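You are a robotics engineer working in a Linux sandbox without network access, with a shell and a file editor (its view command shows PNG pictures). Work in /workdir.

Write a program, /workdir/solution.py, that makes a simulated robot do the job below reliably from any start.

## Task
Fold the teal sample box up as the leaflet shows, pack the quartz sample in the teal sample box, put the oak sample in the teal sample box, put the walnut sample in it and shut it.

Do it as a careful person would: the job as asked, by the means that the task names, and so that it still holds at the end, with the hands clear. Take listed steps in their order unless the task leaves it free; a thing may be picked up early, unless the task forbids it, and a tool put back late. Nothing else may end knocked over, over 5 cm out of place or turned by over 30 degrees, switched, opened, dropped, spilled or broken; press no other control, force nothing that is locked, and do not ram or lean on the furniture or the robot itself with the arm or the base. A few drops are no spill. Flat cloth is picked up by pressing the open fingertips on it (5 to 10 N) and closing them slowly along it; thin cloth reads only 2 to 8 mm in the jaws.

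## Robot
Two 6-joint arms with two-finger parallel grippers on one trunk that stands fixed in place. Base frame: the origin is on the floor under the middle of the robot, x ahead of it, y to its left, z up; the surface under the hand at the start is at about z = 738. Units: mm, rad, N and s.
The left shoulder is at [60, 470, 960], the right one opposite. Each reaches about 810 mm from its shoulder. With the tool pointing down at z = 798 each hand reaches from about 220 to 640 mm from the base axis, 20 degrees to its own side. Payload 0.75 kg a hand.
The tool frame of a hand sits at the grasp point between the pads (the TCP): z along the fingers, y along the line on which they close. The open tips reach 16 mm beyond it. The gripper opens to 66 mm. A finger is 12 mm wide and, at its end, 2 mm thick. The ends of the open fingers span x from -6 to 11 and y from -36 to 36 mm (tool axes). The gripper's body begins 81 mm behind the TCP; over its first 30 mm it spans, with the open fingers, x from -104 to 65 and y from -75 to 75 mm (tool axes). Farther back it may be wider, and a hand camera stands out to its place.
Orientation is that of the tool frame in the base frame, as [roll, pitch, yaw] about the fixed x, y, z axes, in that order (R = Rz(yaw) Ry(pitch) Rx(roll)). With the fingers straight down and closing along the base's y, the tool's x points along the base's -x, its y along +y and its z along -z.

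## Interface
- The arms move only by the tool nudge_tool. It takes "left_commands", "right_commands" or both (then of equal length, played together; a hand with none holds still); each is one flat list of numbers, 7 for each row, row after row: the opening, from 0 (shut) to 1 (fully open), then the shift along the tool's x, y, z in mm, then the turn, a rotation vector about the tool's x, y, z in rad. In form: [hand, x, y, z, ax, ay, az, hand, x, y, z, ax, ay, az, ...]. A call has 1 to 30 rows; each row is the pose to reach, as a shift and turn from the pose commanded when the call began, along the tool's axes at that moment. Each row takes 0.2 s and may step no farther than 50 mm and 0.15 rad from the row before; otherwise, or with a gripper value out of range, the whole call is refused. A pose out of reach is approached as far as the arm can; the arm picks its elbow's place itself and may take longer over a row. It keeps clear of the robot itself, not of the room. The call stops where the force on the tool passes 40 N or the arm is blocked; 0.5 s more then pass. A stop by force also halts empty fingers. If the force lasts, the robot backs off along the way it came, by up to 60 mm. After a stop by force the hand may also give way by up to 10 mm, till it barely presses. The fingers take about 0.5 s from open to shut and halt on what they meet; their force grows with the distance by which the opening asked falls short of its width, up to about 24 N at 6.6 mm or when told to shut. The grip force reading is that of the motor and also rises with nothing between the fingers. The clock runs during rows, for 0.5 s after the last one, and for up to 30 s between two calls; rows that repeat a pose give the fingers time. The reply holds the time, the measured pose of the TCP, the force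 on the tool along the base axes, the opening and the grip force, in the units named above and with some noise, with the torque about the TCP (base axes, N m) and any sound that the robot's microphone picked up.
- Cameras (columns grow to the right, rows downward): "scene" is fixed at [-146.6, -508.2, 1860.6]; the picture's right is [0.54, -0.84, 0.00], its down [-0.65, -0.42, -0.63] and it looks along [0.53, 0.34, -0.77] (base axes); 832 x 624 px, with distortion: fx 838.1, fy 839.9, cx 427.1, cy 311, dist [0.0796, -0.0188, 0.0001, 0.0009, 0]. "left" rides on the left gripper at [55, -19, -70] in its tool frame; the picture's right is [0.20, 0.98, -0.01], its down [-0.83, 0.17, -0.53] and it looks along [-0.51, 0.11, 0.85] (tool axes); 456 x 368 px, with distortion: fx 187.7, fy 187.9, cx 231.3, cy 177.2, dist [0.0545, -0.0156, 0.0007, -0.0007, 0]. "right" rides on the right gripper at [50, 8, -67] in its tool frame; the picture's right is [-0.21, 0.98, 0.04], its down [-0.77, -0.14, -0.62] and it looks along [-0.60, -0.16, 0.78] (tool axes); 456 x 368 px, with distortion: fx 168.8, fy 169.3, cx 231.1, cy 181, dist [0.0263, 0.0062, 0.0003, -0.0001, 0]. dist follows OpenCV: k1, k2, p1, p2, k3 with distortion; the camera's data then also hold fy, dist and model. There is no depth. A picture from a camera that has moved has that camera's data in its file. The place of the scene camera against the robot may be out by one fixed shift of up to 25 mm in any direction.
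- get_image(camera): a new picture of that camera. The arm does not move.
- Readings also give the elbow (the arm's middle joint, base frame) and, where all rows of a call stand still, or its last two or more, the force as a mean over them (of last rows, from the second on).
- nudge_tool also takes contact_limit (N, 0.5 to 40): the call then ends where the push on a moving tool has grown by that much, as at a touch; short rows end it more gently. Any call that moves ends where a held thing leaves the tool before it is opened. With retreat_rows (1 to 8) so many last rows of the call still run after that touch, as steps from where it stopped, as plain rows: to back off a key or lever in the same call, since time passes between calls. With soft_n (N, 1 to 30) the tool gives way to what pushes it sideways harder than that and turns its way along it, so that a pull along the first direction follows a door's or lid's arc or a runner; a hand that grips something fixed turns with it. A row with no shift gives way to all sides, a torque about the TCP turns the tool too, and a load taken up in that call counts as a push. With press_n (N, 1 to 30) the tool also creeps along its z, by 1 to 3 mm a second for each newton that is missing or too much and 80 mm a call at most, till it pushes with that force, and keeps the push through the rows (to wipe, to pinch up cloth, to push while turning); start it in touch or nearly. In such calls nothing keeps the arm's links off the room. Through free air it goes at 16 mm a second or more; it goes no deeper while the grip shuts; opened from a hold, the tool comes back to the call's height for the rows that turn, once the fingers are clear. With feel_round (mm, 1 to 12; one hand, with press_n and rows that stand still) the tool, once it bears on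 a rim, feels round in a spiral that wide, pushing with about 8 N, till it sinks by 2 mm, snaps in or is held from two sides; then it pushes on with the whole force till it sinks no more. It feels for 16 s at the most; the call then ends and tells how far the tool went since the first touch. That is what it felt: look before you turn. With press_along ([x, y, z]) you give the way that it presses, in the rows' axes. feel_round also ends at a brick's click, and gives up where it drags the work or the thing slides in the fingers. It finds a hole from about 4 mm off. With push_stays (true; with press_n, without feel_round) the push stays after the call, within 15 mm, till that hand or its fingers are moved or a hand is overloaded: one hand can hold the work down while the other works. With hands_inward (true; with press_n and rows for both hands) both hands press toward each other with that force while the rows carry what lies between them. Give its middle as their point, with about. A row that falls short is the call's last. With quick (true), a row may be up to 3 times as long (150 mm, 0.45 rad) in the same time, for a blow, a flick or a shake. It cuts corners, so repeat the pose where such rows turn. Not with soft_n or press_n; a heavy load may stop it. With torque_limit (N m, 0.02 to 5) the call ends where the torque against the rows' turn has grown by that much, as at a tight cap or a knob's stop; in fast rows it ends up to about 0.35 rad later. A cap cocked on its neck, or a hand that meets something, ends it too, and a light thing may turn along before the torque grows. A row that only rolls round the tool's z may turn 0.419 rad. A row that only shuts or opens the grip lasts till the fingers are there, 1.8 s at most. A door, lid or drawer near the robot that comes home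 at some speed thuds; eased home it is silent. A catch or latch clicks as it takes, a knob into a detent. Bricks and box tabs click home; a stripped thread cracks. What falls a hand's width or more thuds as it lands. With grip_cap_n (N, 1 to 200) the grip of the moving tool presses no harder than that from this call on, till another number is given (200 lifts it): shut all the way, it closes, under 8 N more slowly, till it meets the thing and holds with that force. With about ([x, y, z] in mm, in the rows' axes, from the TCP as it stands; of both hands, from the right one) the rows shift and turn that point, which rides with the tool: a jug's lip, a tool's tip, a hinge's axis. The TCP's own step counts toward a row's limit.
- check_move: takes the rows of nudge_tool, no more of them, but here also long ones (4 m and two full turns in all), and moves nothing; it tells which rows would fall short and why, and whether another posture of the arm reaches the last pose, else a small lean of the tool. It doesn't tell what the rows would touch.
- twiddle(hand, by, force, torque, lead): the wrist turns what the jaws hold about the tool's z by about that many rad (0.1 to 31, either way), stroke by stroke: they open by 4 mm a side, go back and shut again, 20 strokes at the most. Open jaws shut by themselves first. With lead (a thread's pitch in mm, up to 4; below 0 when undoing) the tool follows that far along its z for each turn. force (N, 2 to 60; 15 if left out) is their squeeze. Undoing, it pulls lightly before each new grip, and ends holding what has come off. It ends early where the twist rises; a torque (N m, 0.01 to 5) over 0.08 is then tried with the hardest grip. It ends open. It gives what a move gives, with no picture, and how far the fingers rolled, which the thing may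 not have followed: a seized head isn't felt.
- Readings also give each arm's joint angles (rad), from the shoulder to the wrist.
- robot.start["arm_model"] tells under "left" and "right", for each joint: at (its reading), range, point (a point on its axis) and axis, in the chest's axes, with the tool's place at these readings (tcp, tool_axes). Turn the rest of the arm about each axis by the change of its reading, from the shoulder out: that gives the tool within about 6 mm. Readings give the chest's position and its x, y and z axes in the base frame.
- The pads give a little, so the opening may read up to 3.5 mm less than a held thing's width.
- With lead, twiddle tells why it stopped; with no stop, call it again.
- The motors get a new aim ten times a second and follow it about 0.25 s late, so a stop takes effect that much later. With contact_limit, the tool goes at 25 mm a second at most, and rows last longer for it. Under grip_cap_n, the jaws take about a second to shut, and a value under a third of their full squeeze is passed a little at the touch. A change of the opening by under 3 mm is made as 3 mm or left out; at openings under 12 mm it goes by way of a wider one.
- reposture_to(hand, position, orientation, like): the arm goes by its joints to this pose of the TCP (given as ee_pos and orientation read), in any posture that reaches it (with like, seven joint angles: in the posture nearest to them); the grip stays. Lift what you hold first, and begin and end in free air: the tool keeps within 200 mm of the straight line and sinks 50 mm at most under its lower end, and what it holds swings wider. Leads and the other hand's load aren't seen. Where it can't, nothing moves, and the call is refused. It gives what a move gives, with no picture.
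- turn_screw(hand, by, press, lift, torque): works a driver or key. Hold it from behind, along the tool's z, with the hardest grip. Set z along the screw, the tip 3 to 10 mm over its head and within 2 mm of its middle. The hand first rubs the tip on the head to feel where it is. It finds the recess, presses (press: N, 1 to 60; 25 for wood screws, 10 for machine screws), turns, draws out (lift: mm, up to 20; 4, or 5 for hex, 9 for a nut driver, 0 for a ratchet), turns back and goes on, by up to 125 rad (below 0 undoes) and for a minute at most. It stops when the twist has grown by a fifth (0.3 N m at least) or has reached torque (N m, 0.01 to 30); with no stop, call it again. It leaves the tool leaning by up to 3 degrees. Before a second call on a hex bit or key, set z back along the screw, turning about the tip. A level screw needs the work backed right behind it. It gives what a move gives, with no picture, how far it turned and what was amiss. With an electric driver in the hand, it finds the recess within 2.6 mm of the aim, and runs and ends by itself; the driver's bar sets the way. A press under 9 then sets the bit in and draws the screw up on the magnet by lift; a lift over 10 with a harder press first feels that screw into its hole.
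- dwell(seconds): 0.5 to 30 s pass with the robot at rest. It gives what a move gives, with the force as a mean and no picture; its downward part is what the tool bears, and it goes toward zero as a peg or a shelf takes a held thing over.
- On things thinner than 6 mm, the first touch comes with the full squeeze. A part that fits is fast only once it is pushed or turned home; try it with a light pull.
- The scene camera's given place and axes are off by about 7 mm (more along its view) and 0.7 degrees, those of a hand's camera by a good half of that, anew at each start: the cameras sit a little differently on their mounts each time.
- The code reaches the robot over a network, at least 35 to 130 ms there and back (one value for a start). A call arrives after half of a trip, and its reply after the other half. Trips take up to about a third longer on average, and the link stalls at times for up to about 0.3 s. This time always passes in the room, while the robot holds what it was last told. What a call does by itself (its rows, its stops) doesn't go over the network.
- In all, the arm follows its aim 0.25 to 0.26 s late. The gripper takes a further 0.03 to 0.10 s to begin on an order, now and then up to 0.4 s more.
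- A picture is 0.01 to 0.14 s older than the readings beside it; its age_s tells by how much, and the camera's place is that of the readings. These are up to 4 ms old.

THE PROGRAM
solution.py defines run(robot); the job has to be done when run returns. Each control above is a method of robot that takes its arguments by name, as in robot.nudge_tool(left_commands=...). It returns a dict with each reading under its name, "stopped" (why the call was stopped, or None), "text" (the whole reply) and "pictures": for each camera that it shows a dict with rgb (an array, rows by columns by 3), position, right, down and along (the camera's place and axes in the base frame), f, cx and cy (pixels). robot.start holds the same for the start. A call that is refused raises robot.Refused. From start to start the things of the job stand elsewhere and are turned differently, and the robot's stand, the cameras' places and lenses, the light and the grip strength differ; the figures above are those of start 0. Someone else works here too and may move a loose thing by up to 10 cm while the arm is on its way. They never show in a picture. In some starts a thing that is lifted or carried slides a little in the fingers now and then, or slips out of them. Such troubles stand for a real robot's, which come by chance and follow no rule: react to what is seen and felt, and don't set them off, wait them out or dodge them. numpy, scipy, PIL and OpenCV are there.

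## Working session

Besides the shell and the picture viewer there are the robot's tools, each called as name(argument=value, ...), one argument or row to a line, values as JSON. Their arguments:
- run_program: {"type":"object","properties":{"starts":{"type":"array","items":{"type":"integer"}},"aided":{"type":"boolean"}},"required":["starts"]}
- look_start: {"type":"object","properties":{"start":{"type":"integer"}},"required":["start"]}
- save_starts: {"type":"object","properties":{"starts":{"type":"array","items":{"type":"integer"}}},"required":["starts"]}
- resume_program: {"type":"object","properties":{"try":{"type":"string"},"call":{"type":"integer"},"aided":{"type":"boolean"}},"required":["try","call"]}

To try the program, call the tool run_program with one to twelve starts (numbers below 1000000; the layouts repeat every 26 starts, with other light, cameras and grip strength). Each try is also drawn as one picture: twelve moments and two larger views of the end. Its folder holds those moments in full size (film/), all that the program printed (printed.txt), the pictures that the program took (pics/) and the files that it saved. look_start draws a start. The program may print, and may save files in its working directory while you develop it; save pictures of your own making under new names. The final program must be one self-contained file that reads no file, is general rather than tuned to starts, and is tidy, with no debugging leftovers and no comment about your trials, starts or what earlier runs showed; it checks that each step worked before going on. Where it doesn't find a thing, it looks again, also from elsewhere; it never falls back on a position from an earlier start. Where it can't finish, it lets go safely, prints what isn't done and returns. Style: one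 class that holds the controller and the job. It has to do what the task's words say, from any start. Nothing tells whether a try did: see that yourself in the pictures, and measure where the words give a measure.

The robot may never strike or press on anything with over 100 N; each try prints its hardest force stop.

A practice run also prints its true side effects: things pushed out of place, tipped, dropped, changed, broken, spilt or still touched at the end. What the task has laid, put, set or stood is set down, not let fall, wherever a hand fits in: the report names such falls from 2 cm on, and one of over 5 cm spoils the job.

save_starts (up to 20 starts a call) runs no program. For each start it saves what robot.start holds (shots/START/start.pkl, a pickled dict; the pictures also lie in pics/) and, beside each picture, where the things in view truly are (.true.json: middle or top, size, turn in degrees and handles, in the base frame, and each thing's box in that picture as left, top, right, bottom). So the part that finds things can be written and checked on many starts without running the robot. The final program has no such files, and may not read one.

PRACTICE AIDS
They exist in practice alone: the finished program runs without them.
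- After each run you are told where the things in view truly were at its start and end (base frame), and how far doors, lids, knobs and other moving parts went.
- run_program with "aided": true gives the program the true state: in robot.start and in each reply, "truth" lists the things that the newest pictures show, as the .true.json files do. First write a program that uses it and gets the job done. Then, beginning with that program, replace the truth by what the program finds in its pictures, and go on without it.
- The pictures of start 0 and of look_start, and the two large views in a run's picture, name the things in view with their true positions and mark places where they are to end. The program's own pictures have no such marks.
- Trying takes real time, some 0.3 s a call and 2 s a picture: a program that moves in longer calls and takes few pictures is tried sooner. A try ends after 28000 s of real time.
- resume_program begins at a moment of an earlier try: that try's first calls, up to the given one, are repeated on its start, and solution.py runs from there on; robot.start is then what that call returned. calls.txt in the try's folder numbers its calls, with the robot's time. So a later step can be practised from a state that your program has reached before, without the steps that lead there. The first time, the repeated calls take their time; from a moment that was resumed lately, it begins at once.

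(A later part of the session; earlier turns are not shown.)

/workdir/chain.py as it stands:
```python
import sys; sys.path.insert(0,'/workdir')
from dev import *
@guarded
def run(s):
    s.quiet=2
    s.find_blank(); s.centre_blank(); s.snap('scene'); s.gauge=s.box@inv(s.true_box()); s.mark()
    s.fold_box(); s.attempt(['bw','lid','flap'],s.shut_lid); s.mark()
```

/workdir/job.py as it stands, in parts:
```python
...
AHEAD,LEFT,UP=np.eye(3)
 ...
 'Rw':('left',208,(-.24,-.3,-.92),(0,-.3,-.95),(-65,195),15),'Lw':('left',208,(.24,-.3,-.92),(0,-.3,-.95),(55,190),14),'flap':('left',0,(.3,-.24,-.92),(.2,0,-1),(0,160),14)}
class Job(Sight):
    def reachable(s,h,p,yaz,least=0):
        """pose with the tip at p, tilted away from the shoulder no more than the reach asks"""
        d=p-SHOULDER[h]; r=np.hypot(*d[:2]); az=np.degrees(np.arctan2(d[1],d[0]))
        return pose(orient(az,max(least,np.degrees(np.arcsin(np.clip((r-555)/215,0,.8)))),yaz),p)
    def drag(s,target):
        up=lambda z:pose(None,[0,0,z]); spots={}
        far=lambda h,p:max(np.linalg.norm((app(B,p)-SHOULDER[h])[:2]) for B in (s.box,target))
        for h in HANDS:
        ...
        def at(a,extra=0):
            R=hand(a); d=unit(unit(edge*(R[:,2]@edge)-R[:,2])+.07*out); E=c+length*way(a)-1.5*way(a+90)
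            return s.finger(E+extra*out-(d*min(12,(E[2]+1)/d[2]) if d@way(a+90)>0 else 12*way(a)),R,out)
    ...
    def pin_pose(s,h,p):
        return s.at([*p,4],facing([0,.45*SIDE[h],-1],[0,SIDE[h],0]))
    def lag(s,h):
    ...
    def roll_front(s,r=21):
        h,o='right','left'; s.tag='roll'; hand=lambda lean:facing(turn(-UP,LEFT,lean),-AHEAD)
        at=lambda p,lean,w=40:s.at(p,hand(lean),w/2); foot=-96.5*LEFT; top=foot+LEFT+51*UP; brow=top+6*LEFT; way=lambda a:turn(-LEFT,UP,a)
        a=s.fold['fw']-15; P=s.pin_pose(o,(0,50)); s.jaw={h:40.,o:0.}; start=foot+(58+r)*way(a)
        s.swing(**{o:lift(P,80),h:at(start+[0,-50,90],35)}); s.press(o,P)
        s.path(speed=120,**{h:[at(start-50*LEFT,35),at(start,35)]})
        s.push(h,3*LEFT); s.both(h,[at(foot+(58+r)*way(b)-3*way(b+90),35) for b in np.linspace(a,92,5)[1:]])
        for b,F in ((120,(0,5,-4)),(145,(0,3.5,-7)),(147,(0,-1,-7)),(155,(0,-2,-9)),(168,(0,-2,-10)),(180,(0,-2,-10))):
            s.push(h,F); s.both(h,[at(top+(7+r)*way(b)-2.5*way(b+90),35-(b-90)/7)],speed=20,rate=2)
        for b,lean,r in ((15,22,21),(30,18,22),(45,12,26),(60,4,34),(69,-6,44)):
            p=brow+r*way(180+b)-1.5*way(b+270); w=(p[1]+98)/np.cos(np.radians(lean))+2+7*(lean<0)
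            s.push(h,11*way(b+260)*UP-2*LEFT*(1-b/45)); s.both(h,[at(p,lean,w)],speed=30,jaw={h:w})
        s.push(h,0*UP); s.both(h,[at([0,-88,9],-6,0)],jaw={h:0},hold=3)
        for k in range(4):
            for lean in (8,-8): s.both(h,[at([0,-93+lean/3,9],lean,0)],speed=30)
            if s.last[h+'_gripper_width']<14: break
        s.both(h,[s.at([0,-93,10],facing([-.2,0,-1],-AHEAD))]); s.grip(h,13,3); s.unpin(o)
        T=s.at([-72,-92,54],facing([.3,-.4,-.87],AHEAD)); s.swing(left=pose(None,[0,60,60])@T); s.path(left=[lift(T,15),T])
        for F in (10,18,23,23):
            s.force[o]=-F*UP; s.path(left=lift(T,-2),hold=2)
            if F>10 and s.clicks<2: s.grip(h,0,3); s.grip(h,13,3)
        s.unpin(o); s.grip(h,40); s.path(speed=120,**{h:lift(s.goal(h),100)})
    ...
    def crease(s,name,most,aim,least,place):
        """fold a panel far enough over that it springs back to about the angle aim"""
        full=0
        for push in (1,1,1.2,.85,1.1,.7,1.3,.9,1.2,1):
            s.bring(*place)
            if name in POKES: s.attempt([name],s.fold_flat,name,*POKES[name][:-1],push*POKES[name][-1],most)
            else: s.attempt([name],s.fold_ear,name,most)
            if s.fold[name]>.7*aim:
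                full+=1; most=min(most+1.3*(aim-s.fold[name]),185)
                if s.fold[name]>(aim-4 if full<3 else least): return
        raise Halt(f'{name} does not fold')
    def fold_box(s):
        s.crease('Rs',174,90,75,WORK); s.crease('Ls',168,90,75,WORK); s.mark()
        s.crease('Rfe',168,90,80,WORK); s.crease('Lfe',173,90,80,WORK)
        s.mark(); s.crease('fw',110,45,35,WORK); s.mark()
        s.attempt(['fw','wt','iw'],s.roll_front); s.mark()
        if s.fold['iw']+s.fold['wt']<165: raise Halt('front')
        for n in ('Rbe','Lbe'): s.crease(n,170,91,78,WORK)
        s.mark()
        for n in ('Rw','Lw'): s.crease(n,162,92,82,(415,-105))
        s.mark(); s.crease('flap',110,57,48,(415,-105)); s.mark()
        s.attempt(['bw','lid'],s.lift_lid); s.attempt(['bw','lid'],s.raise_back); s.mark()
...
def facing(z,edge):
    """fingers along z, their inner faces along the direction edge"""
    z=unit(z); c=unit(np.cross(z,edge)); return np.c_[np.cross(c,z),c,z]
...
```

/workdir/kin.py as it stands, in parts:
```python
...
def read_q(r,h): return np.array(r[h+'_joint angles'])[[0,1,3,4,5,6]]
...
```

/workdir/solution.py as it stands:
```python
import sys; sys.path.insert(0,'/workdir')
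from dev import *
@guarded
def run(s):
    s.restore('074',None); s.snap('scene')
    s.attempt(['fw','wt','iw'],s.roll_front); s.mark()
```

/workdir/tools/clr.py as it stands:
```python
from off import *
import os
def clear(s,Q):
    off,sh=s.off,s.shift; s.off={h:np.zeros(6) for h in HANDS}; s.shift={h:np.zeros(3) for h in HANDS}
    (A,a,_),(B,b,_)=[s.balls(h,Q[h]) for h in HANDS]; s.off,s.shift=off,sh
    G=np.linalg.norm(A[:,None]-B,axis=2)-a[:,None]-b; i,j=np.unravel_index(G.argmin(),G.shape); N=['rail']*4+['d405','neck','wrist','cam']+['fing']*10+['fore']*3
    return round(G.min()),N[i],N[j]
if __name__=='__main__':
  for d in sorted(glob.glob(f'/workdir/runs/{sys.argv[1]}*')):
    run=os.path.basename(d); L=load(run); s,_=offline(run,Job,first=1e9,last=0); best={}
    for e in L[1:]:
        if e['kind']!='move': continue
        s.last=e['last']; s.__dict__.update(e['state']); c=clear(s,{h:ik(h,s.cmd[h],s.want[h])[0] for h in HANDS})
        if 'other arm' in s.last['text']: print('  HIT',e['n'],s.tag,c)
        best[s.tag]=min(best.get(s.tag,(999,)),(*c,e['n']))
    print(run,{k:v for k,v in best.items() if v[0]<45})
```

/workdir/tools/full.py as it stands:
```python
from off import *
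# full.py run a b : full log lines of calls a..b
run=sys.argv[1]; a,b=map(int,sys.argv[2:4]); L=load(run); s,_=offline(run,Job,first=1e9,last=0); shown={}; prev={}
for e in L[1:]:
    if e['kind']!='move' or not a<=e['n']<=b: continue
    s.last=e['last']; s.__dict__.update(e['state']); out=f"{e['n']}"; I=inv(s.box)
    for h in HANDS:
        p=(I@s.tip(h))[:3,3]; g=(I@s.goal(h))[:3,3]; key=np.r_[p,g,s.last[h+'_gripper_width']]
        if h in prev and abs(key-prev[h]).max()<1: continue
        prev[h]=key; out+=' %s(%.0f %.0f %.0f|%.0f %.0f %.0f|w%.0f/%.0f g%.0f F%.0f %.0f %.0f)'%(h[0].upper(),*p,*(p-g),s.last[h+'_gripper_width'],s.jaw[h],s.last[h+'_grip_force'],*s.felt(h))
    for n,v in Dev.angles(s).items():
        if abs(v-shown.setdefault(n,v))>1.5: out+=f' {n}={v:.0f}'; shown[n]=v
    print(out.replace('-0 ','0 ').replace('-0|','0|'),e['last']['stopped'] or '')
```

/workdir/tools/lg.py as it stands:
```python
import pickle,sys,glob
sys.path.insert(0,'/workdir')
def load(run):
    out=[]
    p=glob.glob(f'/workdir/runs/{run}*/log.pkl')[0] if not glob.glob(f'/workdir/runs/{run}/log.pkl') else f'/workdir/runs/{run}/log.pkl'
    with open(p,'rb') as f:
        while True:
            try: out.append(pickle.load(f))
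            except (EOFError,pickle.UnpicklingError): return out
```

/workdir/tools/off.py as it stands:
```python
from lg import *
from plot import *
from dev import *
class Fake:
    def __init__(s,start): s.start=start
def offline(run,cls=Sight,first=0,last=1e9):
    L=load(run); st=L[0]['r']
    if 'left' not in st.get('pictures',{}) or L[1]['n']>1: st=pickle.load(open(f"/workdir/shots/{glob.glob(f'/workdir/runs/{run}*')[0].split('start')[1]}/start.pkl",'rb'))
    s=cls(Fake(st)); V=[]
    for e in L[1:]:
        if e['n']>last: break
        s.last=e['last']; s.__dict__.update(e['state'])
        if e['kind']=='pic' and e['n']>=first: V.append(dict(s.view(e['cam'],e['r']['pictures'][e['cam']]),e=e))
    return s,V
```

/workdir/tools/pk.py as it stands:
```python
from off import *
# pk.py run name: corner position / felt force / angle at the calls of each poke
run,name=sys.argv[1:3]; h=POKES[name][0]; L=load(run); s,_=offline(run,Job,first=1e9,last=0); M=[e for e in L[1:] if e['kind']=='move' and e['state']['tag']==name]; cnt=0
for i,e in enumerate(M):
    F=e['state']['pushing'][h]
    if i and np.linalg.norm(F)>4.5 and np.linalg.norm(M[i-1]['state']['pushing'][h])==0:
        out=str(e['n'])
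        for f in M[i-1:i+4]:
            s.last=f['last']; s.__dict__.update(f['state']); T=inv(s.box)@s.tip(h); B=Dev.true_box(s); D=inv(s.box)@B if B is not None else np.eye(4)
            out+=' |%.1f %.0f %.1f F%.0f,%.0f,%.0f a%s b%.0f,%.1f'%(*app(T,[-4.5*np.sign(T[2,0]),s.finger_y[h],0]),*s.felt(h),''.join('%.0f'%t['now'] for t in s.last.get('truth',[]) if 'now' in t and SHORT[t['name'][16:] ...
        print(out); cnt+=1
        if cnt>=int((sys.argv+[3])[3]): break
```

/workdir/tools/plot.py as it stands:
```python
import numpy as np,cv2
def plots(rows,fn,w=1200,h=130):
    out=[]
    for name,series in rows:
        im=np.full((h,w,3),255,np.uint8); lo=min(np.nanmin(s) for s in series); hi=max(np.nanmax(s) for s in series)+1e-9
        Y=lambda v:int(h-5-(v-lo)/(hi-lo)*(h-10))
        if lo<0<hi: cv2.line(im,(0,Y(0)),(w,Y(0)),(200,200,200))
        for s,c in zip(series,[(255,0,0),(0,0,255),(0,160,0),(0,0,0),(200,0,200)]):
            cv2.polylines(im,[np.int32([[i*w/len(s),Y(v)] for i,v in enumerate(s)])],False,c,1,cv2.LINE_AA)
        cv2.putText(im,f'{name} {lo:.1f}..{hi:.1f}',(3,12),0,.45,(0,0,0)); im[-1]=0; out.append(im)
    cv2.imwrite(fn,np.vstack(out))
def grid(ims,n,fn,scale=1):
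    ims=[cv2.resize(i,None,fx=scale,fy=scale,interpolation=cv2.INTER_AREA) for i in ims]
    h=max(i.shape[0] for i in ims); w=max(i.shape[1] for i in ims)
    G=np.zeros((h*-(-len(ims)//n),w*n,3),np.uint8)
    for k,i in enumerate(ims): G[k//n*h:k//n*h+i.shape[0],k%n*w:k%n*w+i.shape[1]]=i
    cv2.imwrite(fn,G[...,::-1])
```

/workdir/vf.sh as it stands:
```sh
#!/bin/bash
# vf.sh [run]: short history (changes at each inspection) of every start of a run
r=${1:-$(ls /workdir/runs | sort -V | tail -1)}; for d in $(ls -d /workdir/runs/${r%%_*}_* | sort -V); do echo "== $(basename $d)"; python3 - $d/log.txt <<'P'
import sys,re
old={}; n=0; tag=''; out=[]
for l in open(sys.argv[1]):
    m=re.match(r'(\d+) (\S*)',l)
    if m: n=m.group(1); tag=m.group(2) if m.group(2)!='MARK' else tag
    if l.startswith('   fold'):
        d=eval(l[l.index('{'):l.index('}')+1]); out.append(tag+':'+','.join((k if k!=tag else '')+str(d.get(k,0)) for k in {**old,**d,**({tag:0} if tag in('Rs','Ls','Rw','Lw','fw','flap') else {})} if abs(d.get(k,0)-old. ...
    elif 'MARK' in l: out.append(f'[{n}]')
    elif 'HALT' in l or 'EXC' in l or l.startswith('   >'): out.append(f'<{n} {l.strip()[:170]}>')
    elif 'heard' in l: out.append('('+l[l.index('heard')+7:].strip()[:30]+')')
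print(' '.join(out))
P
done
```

```bash
cd /workdir && python3 - <<'E'
s=open('job.py').read()
s=s.replace("facing([0,.45*SIDE[h],-1],[0,SIDE[h],0]))","facing([-.2*np.sign(p[0]-20),.45*SIDE[h],-1],[0,SIDE[h],0]))")
a=s.index("POKES="); b=s.index("class Job")
s=s[:a]+'''POKES={'Rs':('right',-60,(-.23,.62,-.75),(0,.6,-.8),(-55,-48),16),'Ls':('right',5,(.22,.25,-.95),(0,.25,-1),(45,18),14),'fw':('right',0,(.15,.25,-.95),(0,.3,-.95),(0,50),9),
 'Rw':('left',212,(-.24,-.4,-.9),(0,-.35,-.95),(-45,195),15),'Lw':('right',212,(.22,.35,-.92),(0,.35,-.95),(40,222),14),'flap':('left',0,(.3,-.24,-.92),(.2,0,-1),(0,170),14)}
'''+s[b:]
s=s.replace("at=lambda p,lean,w=40:s.at(p,hand(lean),w/2)","at=lambda p,lean,w=40:s.at(p+15*AHEAD,hand(lean),w/2)").replace("P=s.pin_pose(o,(0,50)); s.jaw={h:40.","P=s.pin_pose(o,(15,50)); s.jaw={h:40.").replace("s.at([0,-93,10],facing([-.2,0,-1]","s.at([15,-93,10],facing([-.22,0,-1]")
open('job.py','w').write(s)
E
cd tools; python3 dry.py | grep -v calls
```

```text
Rs    > True None
Ls    > True None
fw    > True None
Rw    > True None
Lw    > True None
flap    > True None
{'': (175, 'rail', 'rail', 0), 'Rs': (15, 'rail', 'fing', 9), 'Ls': (16, 'fing', 'fing', 36), 'Rfe': (28, 'cam', 'rail', 59), 'Lfe': (15, 'cam', 'rail', 69), 'fw': (38, 'cam', 'fing', 89), 'roll': (0, 'fing', 'cam', 136), 'Rbe': (27, 'rail', 'cam', 142), 'Lbe': (18, 'rail', 'cam', 152), 'bring': (137, 'rail', 'rail', 158), 'Rw': (16, 'fing', 'cam', 181), 'Lw': (5, 'rail', 'd405', 217), 'flap': (29, 'fing', 'cam', 233), 'lift': (21, 'd405', 'wrist', 246), 'bw': (68, 'fing', 'rail', 264), 'shut': (86, 'fing', 'fing', 299)}
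```

```bash
cd /workdir && sed -i "s/p+15\*AHEAD/p+35*AHEAD/; s/s.at(\[15,-93,10\]/s.at([35,-93,10]/; s/(-55,-48),16)/(-55,-48),19)/; s/s.crease('Rs',174/s.crease('Rs',183/" job.py && sed -i "s/for push in (1,1,1.2,.85,1.1,.7,1.3,.9,1.2,1)/for push in (1,.9,1.1,.8,1,.7,1.15,.9,1.1,1)/" job.py && cd tools && python3 dry.py | tail -1 && cp ../chain.py ../solution.py
```

```text
{'': (175, 'rail', 'rail', 0), 'Rs': (6, 'rail', 'fing', 9), 'Ls': (16, 'fing', 'fing', 36), 'Rfe': (28, 'cam', 'rail', 59), 'Lfe': (15, 'cam', 'rail', 69), 'fw': (38, 'cam', 'fing', 89), 'roll': (12, 'fing', 'cam', 136), 'Rbe': (27, 'rail', 'cam', 142), 'Lbe': (18, 'rail', 'cam', 152), 'bring': (137, 'rail', 'rail', 158), 'Rw': (16, 'fing', 'cam', 181), 'Lw': (5, 'rail', 'd405', 217), 'flap': (29, 'fing', 'cam', 233), 'lift': (21, 'd405', 'wrist', 246), 'bw': (68, 'fing', 'rail', 264), 'shut': (86, 'fing', 'fing', 299)}
```

run_program(
  starts=[14,26,27,37],
  aided=true,
)

```text
start 14: the program ran to its end; ended at 1464 s after 769 calls; force stops 2, the hardest at 40 N; side effects: none; picture: runs/077_start14/film.png
truly, at the start (base frame, mm): teal sample box middle [483.0, 48.0, 744.0], turned 4.0 degrees; quartz sample middle [368.0, -377.0, 753.0], turned 3.0 degrees; teal sample box inside top [483.0, 50.0, 746.0], turned 4.0 degrees; oak sample middle [543.0, -375.0, 753.0], turned -169.0 degrees; walnut sample middle [451.0, -249.0, 753.0], turned 21.0 degrees; teal sample box left side middle [366.0, 40.0, 744.0], turned to 0.0 degrees (shut 90.0, open 0.0); teal sample box inner wall middle [496.0, -131.0, 744.0], turned to 0.0 degrees (shut 90.0, open 0.0); teal sample box left front ear middle [375.0, -82.0, 744.0], turned to -0.0 degrees (shut 90.0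, open 0.0); teal sample box left back ear middle [358.0, 161.0, 744.0], turned to 0.0 degrees (shut 90.0, open 0.0); teal sample box wall top middle [494.0, -103.0, 744.0], turned to -0.0 degrees (shut 90.0, open 0.0); teal sample box front wall middle [492.0, -74.0, 744.0], turned to -0.0 degrees (shut 90.0, open 0.0); teal sample box back wall middle [474.0, 170.0, 744.0], turned to -0.0 degrees (shut 90.0, open 0.0); teal sample box left lid wing middle [359.0, 283.0, 744.0], turned to 0.0 degrees (shut 90.0, open 0.0); teal sample box right front ear middle [609.0, -66.0, 744.0], turned to -0.0 degrees (shut 90.0, open 0.0); teal sample box lid middle [466.0, 287.0, 744.0], turned to 0.0 degrees (shut 90.0, open 0.0)
truly, at the end (base frame, mm): teal sample box middle [421.0, -110.0, 744.0], turned -1.0 degrees; quartz sample middle [368.0, -377.0, 753.0], turned 3.0 degrees; teal sample box inside top [421.0, -109.0, 746.0], turned -1.0 degrees; oak sample middle [543.0, -375.0, 753.0], turned -169.0 degrees; walnut sample middle [457.0, -237.0, 753.0], turned -3.0 degrees; teal sample box wall top middle [420.0, -204.0, 795.0], turned to 94.7 degrees (shut 90.0, open 0.0); teal sample box front wall middle [420.0, -207.0, 770.0], turned to 89.5 degrees (shut 90.0, open 0.0); teal sample box inner wall middle [420.0, -200.0, 769.0], turned to 84.5 degrees (shut 90.0, open 0.0); teal sample box left back ear middle [360.0, -18.0, 769.0], turned to 93.2 degrees (shut 90.0, open 0.0); teal sample box back wall middle [423.0, 12.0, 744.0], turned to -0.0 degrees (shut 90.0, open 0.0); teal sample box right back ear middle [485.0, -18.0, 770.0], turned to 90.6 degrees (shut 90.0, open 0.0); teal sample box lid middle [424.0, 129.0, 744.0], turned to 0.0 degrees (shut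 90.0, open 0.0); teal sample box left lid wing middle [324.0, 134.0, 759.0], turned to 49.4 degrees (shut 90.0, open 0.0); teal sample box left side middle [330.0, -109.0, 770.0], turned to 90.7 degrees (shut 90.0, open 0.0); teal sample box right lid wing middle [509.0, 131.0, 764.0], turned to 96.7 degrees (shut 90.0, open 0.0); teal sample box right side middle [513.0, -112.0, 770.0], turned to 90.1 degrees (shut 90.0, open 0.0)
truly, parts that move: teal sample box left side turns from 90 (shut) to 0 (open) degrees: 0 at the start, 0 to 160.9 on the way, 90.7 at the end; teal sample box inner wall turns from 90 (shut) to 0 (open) degrees: 0 at the start, -1.3 to 111.2 on the way, 84.5 at the end; teal sample box left front ear turns from 90 (shut) to 0 (open) degrees: -0 at the start, -77.9 to 168.2 on the way, 89.6 at the end; teal sample box left back ear turns from 90 (shut) to 0 (open) degrees: 0 at the start, -77.9 to 172 on the way, 93.2 at the end; teal sample box wall top turns from 90 (shut) to 0 (open) degrees: -0 at the start, -0 to 97.8 on the way, 94.7 at the end; teal sample box front wall turns from 90 (shut) to 0 (open) degrees: -0 at the start, -0 to 90.6 on the way, 89.5 at the end; teal sample box back wall turns from 90 (shut) to 0 (open) degrees: -0 at the start, -1.7 to 0.1 on the way, -0 at the end; teal sample box left lid wing turns from 90 (shut) to 0 (open) degrees: 0 at the start, 0 to 99.2 on the way, 49.4 at the end

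start 26: the program ran to its end; ended at 1187 s after 647 calls; force stops 4, the hardest at 40 N; side effects: none; picture: runs/077_start26/film.png
truly, at the start (base frame, mm): teal sample box middle [460.0, -35.0, 749.0], turned 7.0 degrees; quartz sample middle [503.0, -336.0, 757.0], turned 19.0 degrees; teal sample box inside top [460.0, -34.0, 750.0], turned 7.0 degrees; oak sample middle [687.0, -310.0, 757.0], turned -41.0 degrees; walnut sample middle [656.0, -416.0, 757.0], turned -167.0 degrees; teal sample box left side middle [343.0, -49.0, 749.0], turned to 0.0 degrees (shut 90.0, open 0.0); teal sample box left back ear middle [330.0, 72.0, 749.0], turned to 0.0 degrees (shut 90.0, open 0.0); teal sample box back wall middle [446.0, 86.0, 749.0], turned to -0.0 degrees (shut 90.0, open 0.0); teal sample box left front ear middle [357.0, -170.0, 749.0], turned to -0.0 degrees (shut 90.0, open 0.0); teal sample box inner wall middle [480.0, -214.0, 749.0], turned to 0.0 degrees (shut 90.0, open 0.0); teal sample box front wall middle [474.0, -157.0, 749.0], turned to -0.0 degrees (shut 90.0, open 0.0); teal sample box left lid wing middle [326.0, 193.0, 749.0], turned to 0.0 degrees (shut 90.0, open 0.0); teal sample box wall top middle [477.0, -186.0, 749.0], turned to -0.0 degrees (shut 90.0, open 0.0); teal sample box lid middle [432.0, 202.0, 749.0], turned to 0.0 degrees (shut 90.0, open 0.0); teal sample box right side middle [576.0, -22.0, 749.0], turned to 0.0 degrees (shut 90.0, open 0.0); teal sample box right back ear middle [562.0, 99.0, 749.0], turned to 0.0 degrees (shut 90.0, open 0.0)
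truly, at the end (base frame, mm): teal sample box middle [433.0, -108.0, 749.0], turned -1.0 degrees; quartz sample middle [503.0, -336.0, 757.0], turned 19.0 degrees; teal sample box inside top [433.0, -106.0, 751.0], turned -1.0 degrees; oak sample middle [687.0, -310.0, 757.0], turned -41.0 degrees; walnut sample middle [656.0, -416.0, 757.0], turned -167.0 degrees; teal sample box wall top middle [430.0, -201.0, 800.0], turned to 84.8 degrees (shut 90.0, open 0.0); teal sample box inner wall middle [430.0, -198.0, 776.0], turned to 94.4 degrees (shut 90.0, open 0.0); teal sample box front wall middle [430.0, -205.0, 775.0], turned to 89.5 degrees (shut 90.0, open 0.0); teal sample box left back ear middle [372.0, -14.0, 774.0], turned to 90.7 degrees (shut 90.0, open 0.0); teal sample box back wall middle [436.0, 14.0, 749.0], turned to -0.0 degrees (shut 90.0, open 0.0); teal sample box right back ear middle [498.0, -16.0, 775.0], turned to 90.3 degrees (shut 90.0, open 0.0); teal sample box lid middle [438.0, 131.0, 749.0], turned to 0.0 degrees (shut 90.0, open 0.0); teal sample box left side middle [341.0, -106.0, 775.0], turned to 90.4 degrees (shut 90.0, open 0.0); teal sample box right lid wing middle [524.0, 133.0, 769.0], turned to 95.3 degrees (shut 90.0, open 0.0); teal sample box left lid wing middle [331.0, 137.0, 749.0], turned to 1.4 degrees (shut 90.0, open 0.0); teal sample box right side middle [524.0, -110.0, 775.0], turned to 89.9 degrees (shut 90.0, open 0.0)
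truly, parts that move: teal sample box left side turns from 90 (shut) to 0 (open) degrees: 0 at the start, 0 to 159.7 on the way, 90.4 at the end; teal sample box left back ear turns from 90 (shut) to 0 (open) degrees: 0 at the start, -74.2 to 168.4 on the way, 90.7 at the end; teal sample box back wall turns from 90 (shut) to 0 (open) degrees: -0 at the start, -1 to 0.1 on the way, -0 at the end; teal sample box left front ear turns from 90 (shut) to 0 (open) degrees: -0 at the start, -74.3 to 169.2 on the way, 89.6 at the end; teal sample box inner wall turns from 90 (shut) to 0 (open) degrees: 0 at the start, -1.6 to 113.3 on the way, 94.4 at the end; teal sample box front wall turns from 90 (shut) to 0 (open) degrees: -0 at the start, -0 to 90.6 on the way, 89.5 at the end; teal sample box left lid wing turns from 90 (shut) to 0 (open) degrees: 0 at the start, 0 to 16.6 on the way, 1.4 at the end; teal sample box wall top turns from 90 (shut) to 0 (open) degrees: -0 at the start, -0 to 98 on the way, 84.8 at the end

start 27: the program ran to its end; ended at 1468 s after 805 calls; force stops 0; side effects: sample box flap is still touched; picture: runs/077_start27/film.png
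truly, at the start (base frame, mm): teal sample box middle [433.0, 4.0, 749.0], turned 10.0 degrees; quartz sample middle [353.0, -285.0, 758.0], turned 177.0 degrees; teal sample box inside top [433.0, 6.0, 751.0], turned 10.0 degrees; oak sample middle [490.0, -388.0, 758.0], turned 115.0 degrees; walnut sample middle [369.0, -420.0, 758.0], turned -111.0 degrees; teal sample box left side middle [317.0, -16.0, 749.0], turned to 0.0 degrees (shut 90.0, open 0.0); teal sample box left front ear middle [339.0, -137.0, 749.0], turned to -0.0 degrees (shut 90.0, open 0.0); teal sample box left back ear middle [296.0, 104.0, 749.0], turned to 0.0 degrees (shut 90.0, open 0.0); teal sample box front wall middle [454.0, -116.0, 749.0], turned to -0.0 degrees (shut 90.0, open 0.0); teal sample box back wall middle [412.0, 125.0, 749.0], turned to -0.0 degrees (shut 90.0, open 0.0); teal sample box wall top middle [459.0, -145.0, 749.0], turned to -0.0 degrees (shut 90.0, open 0.0); teal sample box inner wall middle [464.0, -173.0, 749.0], turned to 0.0 degrees (shut 90.0, open 0.0); teal sample box left lid wing middle [285.0, 225.0, 749.0], turned to 0.0 degrees (shut 90.0, open 0.0); teal sample box right side middle [548.0, 25.0, 749.0], turned to 0.0 degrees (shut 90.0, open 0.0); teal sample box lid middle [391.0, 240.0, 749.0], turned to 0.0 degrees (shut 90.0, open 0.0); teal sample box right front ear middle [569.0, -96.0, 749.0], turned to -0.0 degrees (shut 90.0, open 0.0)
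truly, at the end (base frame, mm): teal sample box middle [535.0, -172.0, 749.0], turned 27.0 degrees; quartz sample middle [353.0, -285.0, 758.0], turned 177.0 degrees; teal sample box inside top [535.0, -171.0, 751.0], turned 27.0 degrees; oak sample middle [490.0, -388.0, 758.0], turned 115.0 degrees; walnut sample middle [369.0, -420.0, 758.0], turned -111.0 degrees; teal sample box lid flap middle [409.0, 73.0, 906.0], turned to 55.5 degrees (shut 90.0, open 0.0); teal sample box lid middle [438.0, 17.0, 821.0], turned to 33.9 degrees (shut 90.0, open 0.0); teal sample box left lid wing middle [366.0, -33.0, 838.0], turned to 90.5 degrees (shut 90.0, open 0.0); teal sample box right lid wing middle [519.0, 46.0, 838.0], turned to 94.7 degrees (shut 90.0, open 0.0); teal sample box left side middle [454.0, -214.0, 775.0], turned to 90.2 degrees (shut 90.0, open 0.0); teal sample box left back ear middle [437.0, -119.0, 775.0], turned to 91.6 degrees (shut 90.0, open 0.0); teal sample box wall top middle [578.0, -255.0, 800.0], turned to 94.1 degrees (shut 90.0, open 0.0); teal sample box back wall middle [480.0, -64.0, 754.0], turned to 9.9 degrees (shut 90.0, open 0.0); teal sample box inner wall middle [576.0, -252.0, 775.0], turned to 85.1 degrees (shut 90.0, open 0.0); teal sample box front wall middle [580.0, -258.0, 775.0], turned to 89.5 degrees (shut 90.0, open 0.0); teal sample box right back ear middle [548.0, -60.0, 775.0], turned to 88.9 degrees (shut 90.0, open 0.0)
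truly, parts that move: teal sample box left side turns from 90 (shut) to 0 (open) degrees: 0 at the start, 0 to 160.1 on the way, 90.2 at the end; teal sample box left front ear turns from 90 (shut) to 0 (open) degrees: -0 at the start, -75.6 to 167.4 on the way, 89.6 at the end; teal sample box left back ear turns from 90 (shut) to 0 (open) degrees: 0 at the start, -75.5 to 169.1 on the way, 91.6 at the end; teal sample box front wall turns from 90 (shut) to 0 (open) degrees: -0 at the start, -0 to 90.6 on the way, 89.5 at the end; teal sample box back wall turns from 90 (shut) to 0 (open) degrees: -0 at the start, -0.9 to 90.8 on the way, 9.9 at the end; teal sample box wall top turns from 90 (shut) to 0 (open) degrees: -0 at the start, -0.1 to 97.7 on the way, 94.1 at the end; teal sample box inner wall turns from 90 (shut) to 0 (open) degrees: 0 at the start, -0.9 to 111.5 on the way, 85.1 at the end; teal sample box left lid wing turns from 90 (shut) to 0 (open) degrees: 0 at the start, 0 to 161 on the way, 90.5 at the end

start 37: the program ran to its end; ended at 929 s after 497 calls; force stops 0; side effects: sample box lid is still touched; sample box flap is still touched; picture: runs/077_start37/film.png
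truly, at the start (base frame, mm): teal sample box middle [414.0, 24.0, 746.0], turned 7.0 degrees; quartz sample middle [491.0, -227.0, 755.0], turned 35.0 degrees; teal sample box inside top [414.0, 26.0, 748.0], turned 7.0 degrees; oak sample middle [398.0, -386.0, 755.0], turned -1.0 degrees; walnut sample middle [335.0, -280.0, 755.0], turned 46.0 degrees; teal sample box left side middle [298.0, 10.0, 746.0], turned to 0.0 degrees (shut 90.0, open 0.0); teal sample box left front ear middle [313.0, -111.0, 746.0], turned to -0.0 degrees (shut 90.0, open 0.0); teal sample box left back ear middle [283.0, 131.0, 746.0], turned to 0.0 degrees (shut 90.0, open 0.0); teal sample box front wall middle [429.0, -97.0, 746.0], turned to -0.0 degrees (shut 90.0, open 0.0); teal sample box back wall middle [399.0, 146.0, 746.0], turned to -0.0 degrees (shut 90.0, open 0.0); teal sample box wall top middle [433.0, -126.0, 746.0], turned to -0.0 degrees (shut 90.0, open 0.0); teal sample box right side middle [531.0, 39.0, 746.0], turned to 0.0 degrees (shut 90.0, open 0.0); teal sample box inner wall middle [436.0, -154.0, 746.0], turned to 0.0 degrees (shut 90.0, open 0.0); teal sample box right front ear middle [546.0, -83.0, 746.0], turned to -0.0 degrees (shut 90.0, open 0.0); teal sample box right back ear middle [516.0, 160.0, 746.0], turned to 0.0 degrees (shut 90.0, open 0.0); teal sample box left lid wing middle [278.0, 252.0, 746.0], turned to 0.0 degrees (shut 90.0, open 0.0)
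truly, at the end (base frame, mm): teal sample box middle [517.0, -122.0, 764.0], turned 33.0 degrees; quartz sample middle [508.0, -236.0, 755.0], turned 19.0 degrees; teal sample box inside top [516.0, -120.0, 765.0], turned 33.0 degrees; oak sample middle [398.0, -386.0, 755.0], turned -1.0 degrees; walnut sample middle [335.0, -280.0, 755.0], turned 46.0 degrees; teal sample box lid flap middle [405.0, 71.0, 908.0], turned to 124.5 degrees (shut 90.0, open 0.0); teal sample box lid middle [415.0, 45.0, 832.0], turned to 57.8 degrees (shut 90.0, open 0.0); teal sample box left lid wing middle [352.0, -15.0, 853.0], turned to 89.5 degrees (shut 90.0, open 0.0); teal sample box left side middle [441.0, -168.0, 797.0], turned to 89.9 degrees (shut 90.0, open 0.0); teal sample box right lid wing middle [495.0, 79.0, 838.0], turned to 96.6 degrees (shut 90.0, open 0.0); teal sample box left back ear middle [414.0, -76.0, 785.0], turned to 91.5 degrees (shut 90.0, open 0.0); teal sample box wall top middle [569.0, -193.0, 824.0], turned to 91.6 degrees (shut 90.0, open 0.0); teal sample box back wall middle [450.0, -20.0, 754.0], turned to 6.3 degrees (shut 90.0, open 0.0); teal sample box inner wall middle [567.0, -193.0, 798.0], turned to 87.6 degrees (shut 90.0, open 0.0); teal sample box front wall middle [571.0, -199.0, 799.0], turned to 89.5 degrees (shut 90.0, open 0.0); teal sample box right back ear middle [518.0, -7.0, 774.0], turned to 89.8 degrees (shut 90.0, open 0.0)
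truly, parts that move: teal sample box left side turns from 90 (shut) to 0 (open) degrees: 0 at the start, 0 to 155.4 on the way, 89.9 at the end; teal sample box left front ear turns from 90 (shut) to 0 (open) degrees: -0 at the start, -60 to 170.1 on the way, 89.6 at the end; teal sample box left back ear turns from 90 (shut) to 0 (open) degrees: 0 at the start, -59.9 to 168 on the way, 91.5 at the end; teal sample box front wall turns from 90 (shut) to 0 (open) degrees: -0 at the start, -0 to 90.6 on the way, 89.5 at the end; teal sample box back wall turns from 90 (shut) to 0 (open) degrees: -0 at the start, -0.8 to 90.6 on the way, 6.3 at the end; teal sample box wall top turns from 90 (shut) to 0 (open) degrees: -0 at the start, -0 to 97.8 on the way, 91.6 at the end; teal sample box right side turns from 90 (shut) to 0 (open) degrees: 0 at the start, 0 to 157.6 on the way, 90 at the end; teal sample box inner wall turns from 90 (shut) to 0 (open) degrees: 0 at the start, -0.4 to 112.7 on the way, 87.6 at the end
```

```bash
cd /workdir && ./vf.sh
```

```text
== 077_start14
[59] <60 > False 1.2> Rs:0 <85 > True 45.0> Rs:85,Rfe-23,Rbe-23 Rs:91,Rfe-30,Rbe-32 <138 > True 0.5> Ls:0 <168 > True 10.7> Ls:0 bring: <206 > True 0.0> Ls:84,Lfe-16,Lbe-16 Ls:93,Lfe-41,Lbe-41 [258] Rfe:89 Lfe:Ls90,85 Lfe:92 [297] <297 > False 0.4> Lfe:92 <321 > True 22.0> fw:45,wt10 [336] (click, click) roll:fw90,wt95,iw84 [376] Rbe:91 Lbe:84 Lbe:94 [415] bring: <432 > False 0.3> Rw:0 <432 > False 0.1> Rw:0 <432 > False 0.1> Rw:0 <432 > False 0.7> Rw:0 <512 > True 31.5> Rw:97 <525 > True 0.2> <543 HALT stopped in row 4 (right hand): the force on the tool passed its limit at 40 N (the readings are from after the stop); the commanded pose is now the measured one> Lw:0 bring: <571 > True 1.6> Lw:0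 <600 HALT stopped in row 3 (right hand): the arm was blocked (hand on something outside); the commanded pose is now the measured one> Lw:0 <609 > False 0.0> Lw:0 bring: <639 > True 0.0> <648 HALT stopped in row 4 (right hand): the force on the tool passed its limit at 40 N (the readings are from after the stop); the commanded pose is now the measured one> Lw:0 <657 > False 0.0> Lw:0 <682 HALT stopped in row 3 (right hand): the arm was blocked (hand on something outside); the commanded pose is now the measured one> Lw:0 bring: <711 > True 0.2> Lw:0 <741 > False 7.4> Lw:7 <759 > False 99.2> Lw:49 <9999 9999 EXC Halt('Lw does not fold') [('run', 7), ('fold_box', 175), ('crease', 166)]>
== 077_start26
[48] <56 > False 10.6> Rs:11 <74 > True 50.9> Rs:83,Rfe-13,Rbe-13 Rs:90,Rfe-30,Rbe-32 <127 > True 39.9> Ls:85,Lfe-24,Lbe-24 Ls:93,Lfe-38,Lbe-38 [171] Rfe:89 Lfe:Ls90,85 Lfe:92 [210] <218 > False 0.1> fw:wt4,0 <234 > True 21.6> fw:wt11,45 [249] (click, click) roll:fw90,wt84,iw96 [289] Rbe:91 Lbe:83 Lbe:91 [328] bring: <353 > False 4.1> Rw:4 <371 > True 40.6> Rw:96 <401 > True 10.4> <402 HALT stopped in row 4 (right hand): the force on the tool passed its limit at 40 N (the readings are from after the stop); the commanded pose is now the measured one> Lw:0 bring: <430 > True 10.0> <431 HALT stopped in row 3 (right hand): the force on the tool passed its limit at 40 N (the readings are from after the stop); the commanded pose is now the measured one> Lw:0 <447 HALT stopped in row 3 (right hand): the arm was blocked (hand on something outside); the commanded pose is now the measured one> Lw:0 bring: <475 > True 10.3> <476 HALT stopped in row 3 (right hand): the force on the tool passed its limit at 40 N (the readings are from after the stop); the commanded pose is now the measured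 one> Lw:0 <485 > True 0.4> Lw:0 <485 > True 0.4> Lw:0 <552 HALT stopped in row 3 (right hand): the arm was blocked (hand on something outside); the commanded pose is now the measured one> Lw:0 bring: <579 > True 16.6> <580 HALT stopped in row 3 (right hand): the force on the tool passed its limit at 40 N (the readings are from after the stop); the commanded pose is now the measured one> Lw:3 bring: <608 HALT stopped in row 20 (right hand): the arm was blocked (hand on something outside); the commanded pose is now the measured one> Lw:3 <617 > True 5.1> Lw:0 <9999 9999 EXC Halt('Lw does not fold') [('run', 7), ('fold_box', 175), ('crease', 166)]>
== 077_start27
[71] <72 > False 0.1> Rs:0 <72 > False 0.0> Rs:0 <72 > False 0.2> Rs:0 <72 > False -0.0> Rs:0 <72 > False 0.2> Rs:0 <72 > False -0.0> Rs:0 <187 > False 4.4> Rs:4 <205 > True 48.1> Rs:83,Rfe-12,Rbe-12 Rs:89,Rfe-27,Rbe-28 <258 > False 62.8> Ls:31 Ls:86,Lfe-27,Lbe-27 Ls:93,Lfe-39,Lbe-39 [314] Rfe:91 Lfe:Ls90,84 Lfe:91 [353] <353 > False 0.7> Lfe:91 <377 > True 23.8> fw:45,wt10 [392] (click, click) roll:fw90,wt95,iw84 [432] Rbe:89 bring: bring: Lbe:85 bring: Lbe:92 [511] bring: <528 > False 0.0> Rw:0 <528 > False 0.0> Rw:0 <528 > False 0.0> Rw:0 <528 > False 0.7> Rw:0 bring: <616 > False 0.0> Rw:0 <616 > False 1.0> Rw:0 <660 > True 38.5> Rw:95 <690 > True 22.8> Lw:91 [711] <719 > True 38.0> flap:55 [734] lift:bw16 bw:31,lid3 [772] [783] shut:bw10,lid34 [805]
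== 077_start37
[44] <52 > False 7.6> Rs:8 <70 > True 48.2> Rs:85,Rfe-22,Rbe-22 Rs:92,Rbe-35 <123 > False 56.5> Ls:32 Ls:86,Lfe-28,Lbe-28 [156] Rfe:Rs89,90 Lfe:84 Lfe:92 [195] <203 > True 21.5> fw:45,wt10 [218] (click, click) roll:fw89,wt91,iw88 [258] Rbe:90 Lbe:85 Lbe:92 [297] bring: <320 > False 2.5> Rw:2 <340 > True 38.9> Rw:97 <370 > False 26.6> Lw:26 Lw:97 [403] <411 > True 55.2> flap:57 [426] lift:Lw90,bw18 bw:31,lid5 [464] [475] shut:bw6,lid58,flap124 [497]
```

```bash
cd /workdir/tools && for r in 077_start27 077_start14 077_start37; do for n in Rs Rw; do echo $r $n; python3 pk.py $r $n 3; done; done;  python3 pk.py 077_start27 Ls 1; python3 pk.py 077_start14 Ls 2; python3 pk.py 077_start26 Lw 2
```

```text
077_start27 Rs
77 |147.6 -65 0.8 F2,3,-7 a0 b-0,0.0 |144.2 -65 0.7 F-7,4,-10 a0 b-0,0.0 |142.1 -63 1.0 F-13,5,-10 a-0 b-0,0.0 |81.2 -12 26.0 F-3,-3,5 a0 b-0,0.0 |156.7 -66 46.0 F4,3,-8 a0 b-0,0.0
95 |150.2 -64 0.8 F-5,-2,-5 a0 b0,-0.0 |142.5 -63 0.8 F-4,6,-10 a0 b0,-0.0 |142.2 -63 0.7 F-12,4,-7 a0 b0,-0.0 |87.0 -15 28.1 F-2,-2,3 a0 b-0,0.3 |158.4 -66 47.2 F8,7,-13 a0 b-0,0.3
113 |146.3 -65 0.8 F-0,1,-6 a0 b0,-0.0 |142.3 -65 0.6 F-9,4,-6 a-0 b0,-0.0 |142.0 -65 0.6 F-17,3,-5 a-0 b0,-0.0 |77.2 -7 23.8 F-2,-1,4 a0 b0,-0.0 |158.2 -64 46.9 F10,8,-12 a0 b0,-0.0
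077_start27 Rw
534 |129.8 217 -0.6 F-5,3,4 a0 b0,-0.1 |129.0 217 0.3 F-14,3,4 a2 b0,-0.1 |128.9 217 0.3 F-19,2,3 a2 b0,-0.1 |87.5 182 22.5 F-4,2,2 a0 b0,-0.1 |141.7 216 39.4 F-2,1,-3 a0 b0,-0.1
552 |129.5 217 -0.7 F0,-1,-4 a0 b1,0.2 |128.9 217 -0.7 F-11,1,3 a0 b1,0.2 |128.4 217 -0.9 F-19,3,7 a0 b1,0.2 |90.9 184 22.7 F-6,4,5 a0 b1,0.2 |142.0 217 38.9 F-1,0,-5 a0 b1,0.2
570 |130.0 217 -0.9 F-2,0,-4 a0 b0,-0.2 |128.6 217 -0.9 F-11,-0,2 a0 b0,-0.2 |128.4 217 -0.9 F-19,0,3 a0 b0,-0.2 |86.8 181 19.5 F-3,1,4 a0 b0,-0.2 |143.1 218 37.7 F1,-1,-5 a0 b0,-0.2
077_start14 Rs
65 |146.0 -66 -1.3 F-2,-1,-3 a0 b0,0.1 |142.6 -64 -1.1 F-10,2,-6 a-0 b0,0.1 |142.2 -64 -1.0 F-13,5,-9 a0 b0,0.1 |80.9 -12 24.5 F-3,-2,4 a1 b0,0.1 |157.5 -66 42.9 F4,3,-5 a1 b0,0.1
83 |147.2 -65 -1.4 F-4,-2,-2 a1 b1,0.3 |144.4 -65 -1.1 F-9,2,-6 a1 b1,0.3 |143.6 -65 -1.0 F-16,2,-5 a1 b1,0.3 |130.3 -56 32.4 F-11,3,4 a45 b1,0.3 |157.0 -66 37.0 F1,1,-1 a24 b1,0.3
89 |142.8 -67 -0.9 F-6,-4,1 a24 b1,0.3 |140.4 -67 -0.9 F-6,0,-3 a24 b1,0.3 |119.6 -59 20.7 F-1,4,1 a54 b1,0.6 |100.3 -61 36.1 F-5,-1,7 a83 b1,0.6 |79.1 -63 36.4 F-7,-2,6 a113 b1,0.6
077_start14 Rw
438 |131.3 218 0.5 F0,-2,-2 a0 b-0,-0.2 |130.3 218 0.6 F-14,2,5 a0 b-0,-0.2 |130.1 218 0.7 F-20,2,5 a0 b-0,-0.2 |88.6 181 25.9 F-4,3,4 a0 b-0,-0.2 |141.5 217 40.7 F1,-1,-6 a0 b-0,-0.2
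456 |130.4 218 0.4 F-2,-0,0 a0 b0,0.0 |130.0 218 0.5 F-14,3,7 a0 b0,0.0 |130.0 218 0.7 F-19,2,6 a0 b0,0.0 |92.2 183 27.0 F-2,1,4 a0 b0,0.0 |141.0 217 41.3 F0,0,-4 a0 b0,0.0
474 |130.5 218 0.2 F-1,-0,2 a0 b0,-0.1 |129.9 218 0.7 F-15,2,5 a0 b0,-0.1 |129.6 218 0.9 F-22,3,7 a0 b0,-0.1 |85.7 179 23.5 F-2,1,2 a0 b0,0.0 |143.4 217 40.8 F3,-2,-8 a0 b0,0.0
077_start37 Rs
50 |147.2 -65 0.6 F2,3,-8 a0 b-0,0.1 |143.6 -63 0.3 F-4,7,-11 a0 b-0,0.1 |141.7 -62 0.3 F-15,3,-7 a-0 b-0,0.1 |80.7 -10 25.1 F0,0,3 a8 b-0,0.3 |154.7 -66 44.1 F-3,-3,4 a8 b-0,0.3
68 |144.8 -66 0.5 F-3,-2,-1 a8 b0,0.3 |144.0 -66 0.3 F-7,4,-9 a8 b0,0.3 |141.7 -65 0.2 F-16,1,-6 a8 b1,0.3 |125.9 -58 31.1 F-12,2,5 a48 b0,0.3 |157.1 -66 40.0 F2,2,-3 a22 b1,0.3
74 |142.2 -67 0.7 F-5,-3,-2 a22 b1,0.3 |139.9 -66 0.6 F-4,2,-3 a22 b1,0.3 |121.2 -57 24.5 F1,5,-2 a51 b0,0.5 |97.3 -58 35.9 F-5,-2,8 a84 b0,0.5 |76.1 -61 36.5 F-5,-1,2 a115 b0,0.3
077_start37 Rw
320 |129.8 217 0.5 F-3,1,3 a2 b0,-0.3 |129.7 217 0.7 F-14,2,7 a2 b0,-0.3 |129.6 217 0.9 F-18,1,4 a2 b0,-0.3 |87.8 181 24.6 F-2,1,3 a2 b0,-0.3 |141.4 213 40.9 F4,-2,-8 a2 b0,-0.3
338 |129.9 217 -0.3 F1,-2,-1 a3 b0,-0.1 |129.6 218 -0.3 F-11,1,3 a3 b0,-0.1 |129.2 218 0.6 F-19,2,5 a4 b0,-0.1 |121.0 217 24.3 F-11,-3,7 a39 b0,-0.1 |141.3 216 35.5 F2,-1,-3 a15 b0,-0.1
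344 |126.2 216 1.0 F-0,-0,-0 a17 b0,-0.1 |125.7 216 2.1 F-6,-0,2 a18 b0,-0.1 |118.0 216 17.9 F-3,-4,-6 a43 b0,-0.1 |102.0 217 29.8 F-4,-1,-2 a71 b0,-0.1 |86.1 217 32.7 F-4,-2,-2 a94 b0,-0.1
256 |-144.9 4 0.7 F3,3,-7 a0 b-0,0.0 |-141.7 4 0.8 F11,3,-10 a0 b-0,0.0 |-141.7 5 0.8 F17,4,-13 a0 b0,-0.0 |-114.9 4 46.1 F12,3,-9 a63 b0,-0.0 |-152.2 1 46.5 F-2,-1,3 a31 b0,-0.0
136 |-143.0 1 -4.7 F-0,-3,5 a0 b1,0.2 |-142.9 1 -4.6 F9,-1,1 a0 b1,0.2 |-142.7 1 -4.8 F15,2,-3 a0 b1,0.2 |-138.0 -4 0.1 F6,-17,45 a0 b3,0.8 |-154.2 2 34.6 F-2,-4,6 a0 b3,0.9
142 |-142.6 2 -2.7 F1,-1,-0 a0 b3,0.9 |-142.6 2 -2.7 F7,-0,-2 a0 b3,0.9 |-103.5 -5 26.5 F-3,-6,15 a1 b4,0.9 |-91.3 -5 39.2 F-1,-3,6 a1 b4,0.9 |-67.1 -8 37.7 F-2,-3,7 a1 b4,0.9
399 |-127.3 208 -4.7 F-0,-1,1 a0 b-0,-0.0 |-126.4 208 -4.2 F9,2,-5 a1 b-0,-0.0 |-126.0 207 -4.3 F15,3,-6 a1 b-0,-0.0 |-125.3 207 3.3 F12,-7,21 a10 b-0,-0.0 |-128.6 200 -1.0 F0,1,-3 a1 b1,0.3
428 |-127.0 207 -3.2 F2,4,-6 a0 b0,0.0 |-126.3 207 -3.1 F9,3,-6 a1 b0,0.0 |-125.7 207 -3.5 F16,8,-11 a0 b0,0.0 |-125.0 206 4.3 F12,-5,16 a10 b0,0.0 |-126.9 204 0.1 F0,1,-3 a2 b0,-0.4
```

```bash
cd /workdir/tools && python3 full.py 077_start14 132 146 | cut -c1-170; python3 - <<'E'
from off import *
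np.set_printoptions(precision=2)
L=load('077_start14')
for e in L[1:]:
    if e['n'] in(136,138,139,140) and e['kind']=='move':
        st=e['state']; print(e['n'],read_q(e['last'],'right'),ik('right',st['cmd']['right'],st['want']['right'])[0],e['last']['right_ft_force'],e['last']['left_ft_force'])
P=[e for e in L[1:] if e['kind']=='pic' and 125<e['n']<133]
im=[cv2.resize(e['r']['pictures'][e['cam']]['rgb'],(700,540)) for e in P if e['cam']!='left']
cv2.imwrite('/workdir/pics/a.png',np.hstack(im)[...,::-1])
E
```

```text
132 L(45 19 16|0 1 0|w0/0 g25 F1 -2 -4) R(-118 5 76|1 0 -1|w66/66 g0 F-1 -1 -1) 
133 L(44 19 6|-1 1 1|w0/0 g26 F4 -6 -9) 
134 L(45 18 6|0 0 1|w0/0 g26 F1 -2 -31) 
135 R(-112 10 1|-2 0 -2|w66/66 g0 F0 -3 5) 
136 
137 
138 R(-107 5 5|-3 -5 -23|w66/66 g0 F6 -17 45) 
139 R(-123 11 40|1 1 -1|w66/66 g0 F-2 -4 6) 
140 R(-117 6 16|1 0 -1|w66/66 g0 F1 4 -12) 
141 R(-111 6 5|-5 1 -2|w66/66 g0 F1 -1 -0) 
142 
143 R(-71 -2 33|23 -7 7|w66/66 g0 F-3 -6 15) 
144 R(-59 -1 42|16 -6 4|w66/66 g0 F-1 -3 6) 
145 R(-34 -5 39|16 -10 0|w66/66 g0 F-2 -3 7) 
146 R(-19 -3 31|13 -9 0|w66/66 g0 F0 -1 0) 
136 [ 1.07  0.75  1.48  0.07  0.66 -0.68] [ 1.    0.74  1.47  0.06  0.65 -0.7 ] [-12.2, -5.7, 0.1] [2.2, 2.1, 24.2]
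138 [ 1.05  0.75  1.46  0.07  0.71 -0.67] [ 0.95  0.65  1.44  0.05  0.7  -0.7 ] [-5.8, 15.7, -19.2] [3.9, 4.3, 23.6]
139 [ 1.09  0.66  1.51  0.06  0.72 -0.65] [ 1.09  0.62  1.51  0.06  0.73 -0.65] [5.7, 9.3, -5.4] [-0.9, 1.6, 28.2]
140 [ 1.09  0.69  1.55 -0.02  0.62 -0.47] [ 1.09  0.68  1.55 -0.02  0.62 -0.46] [1.0, 1.5, 2.2] [-2.3, 1.8, 26.7]
```

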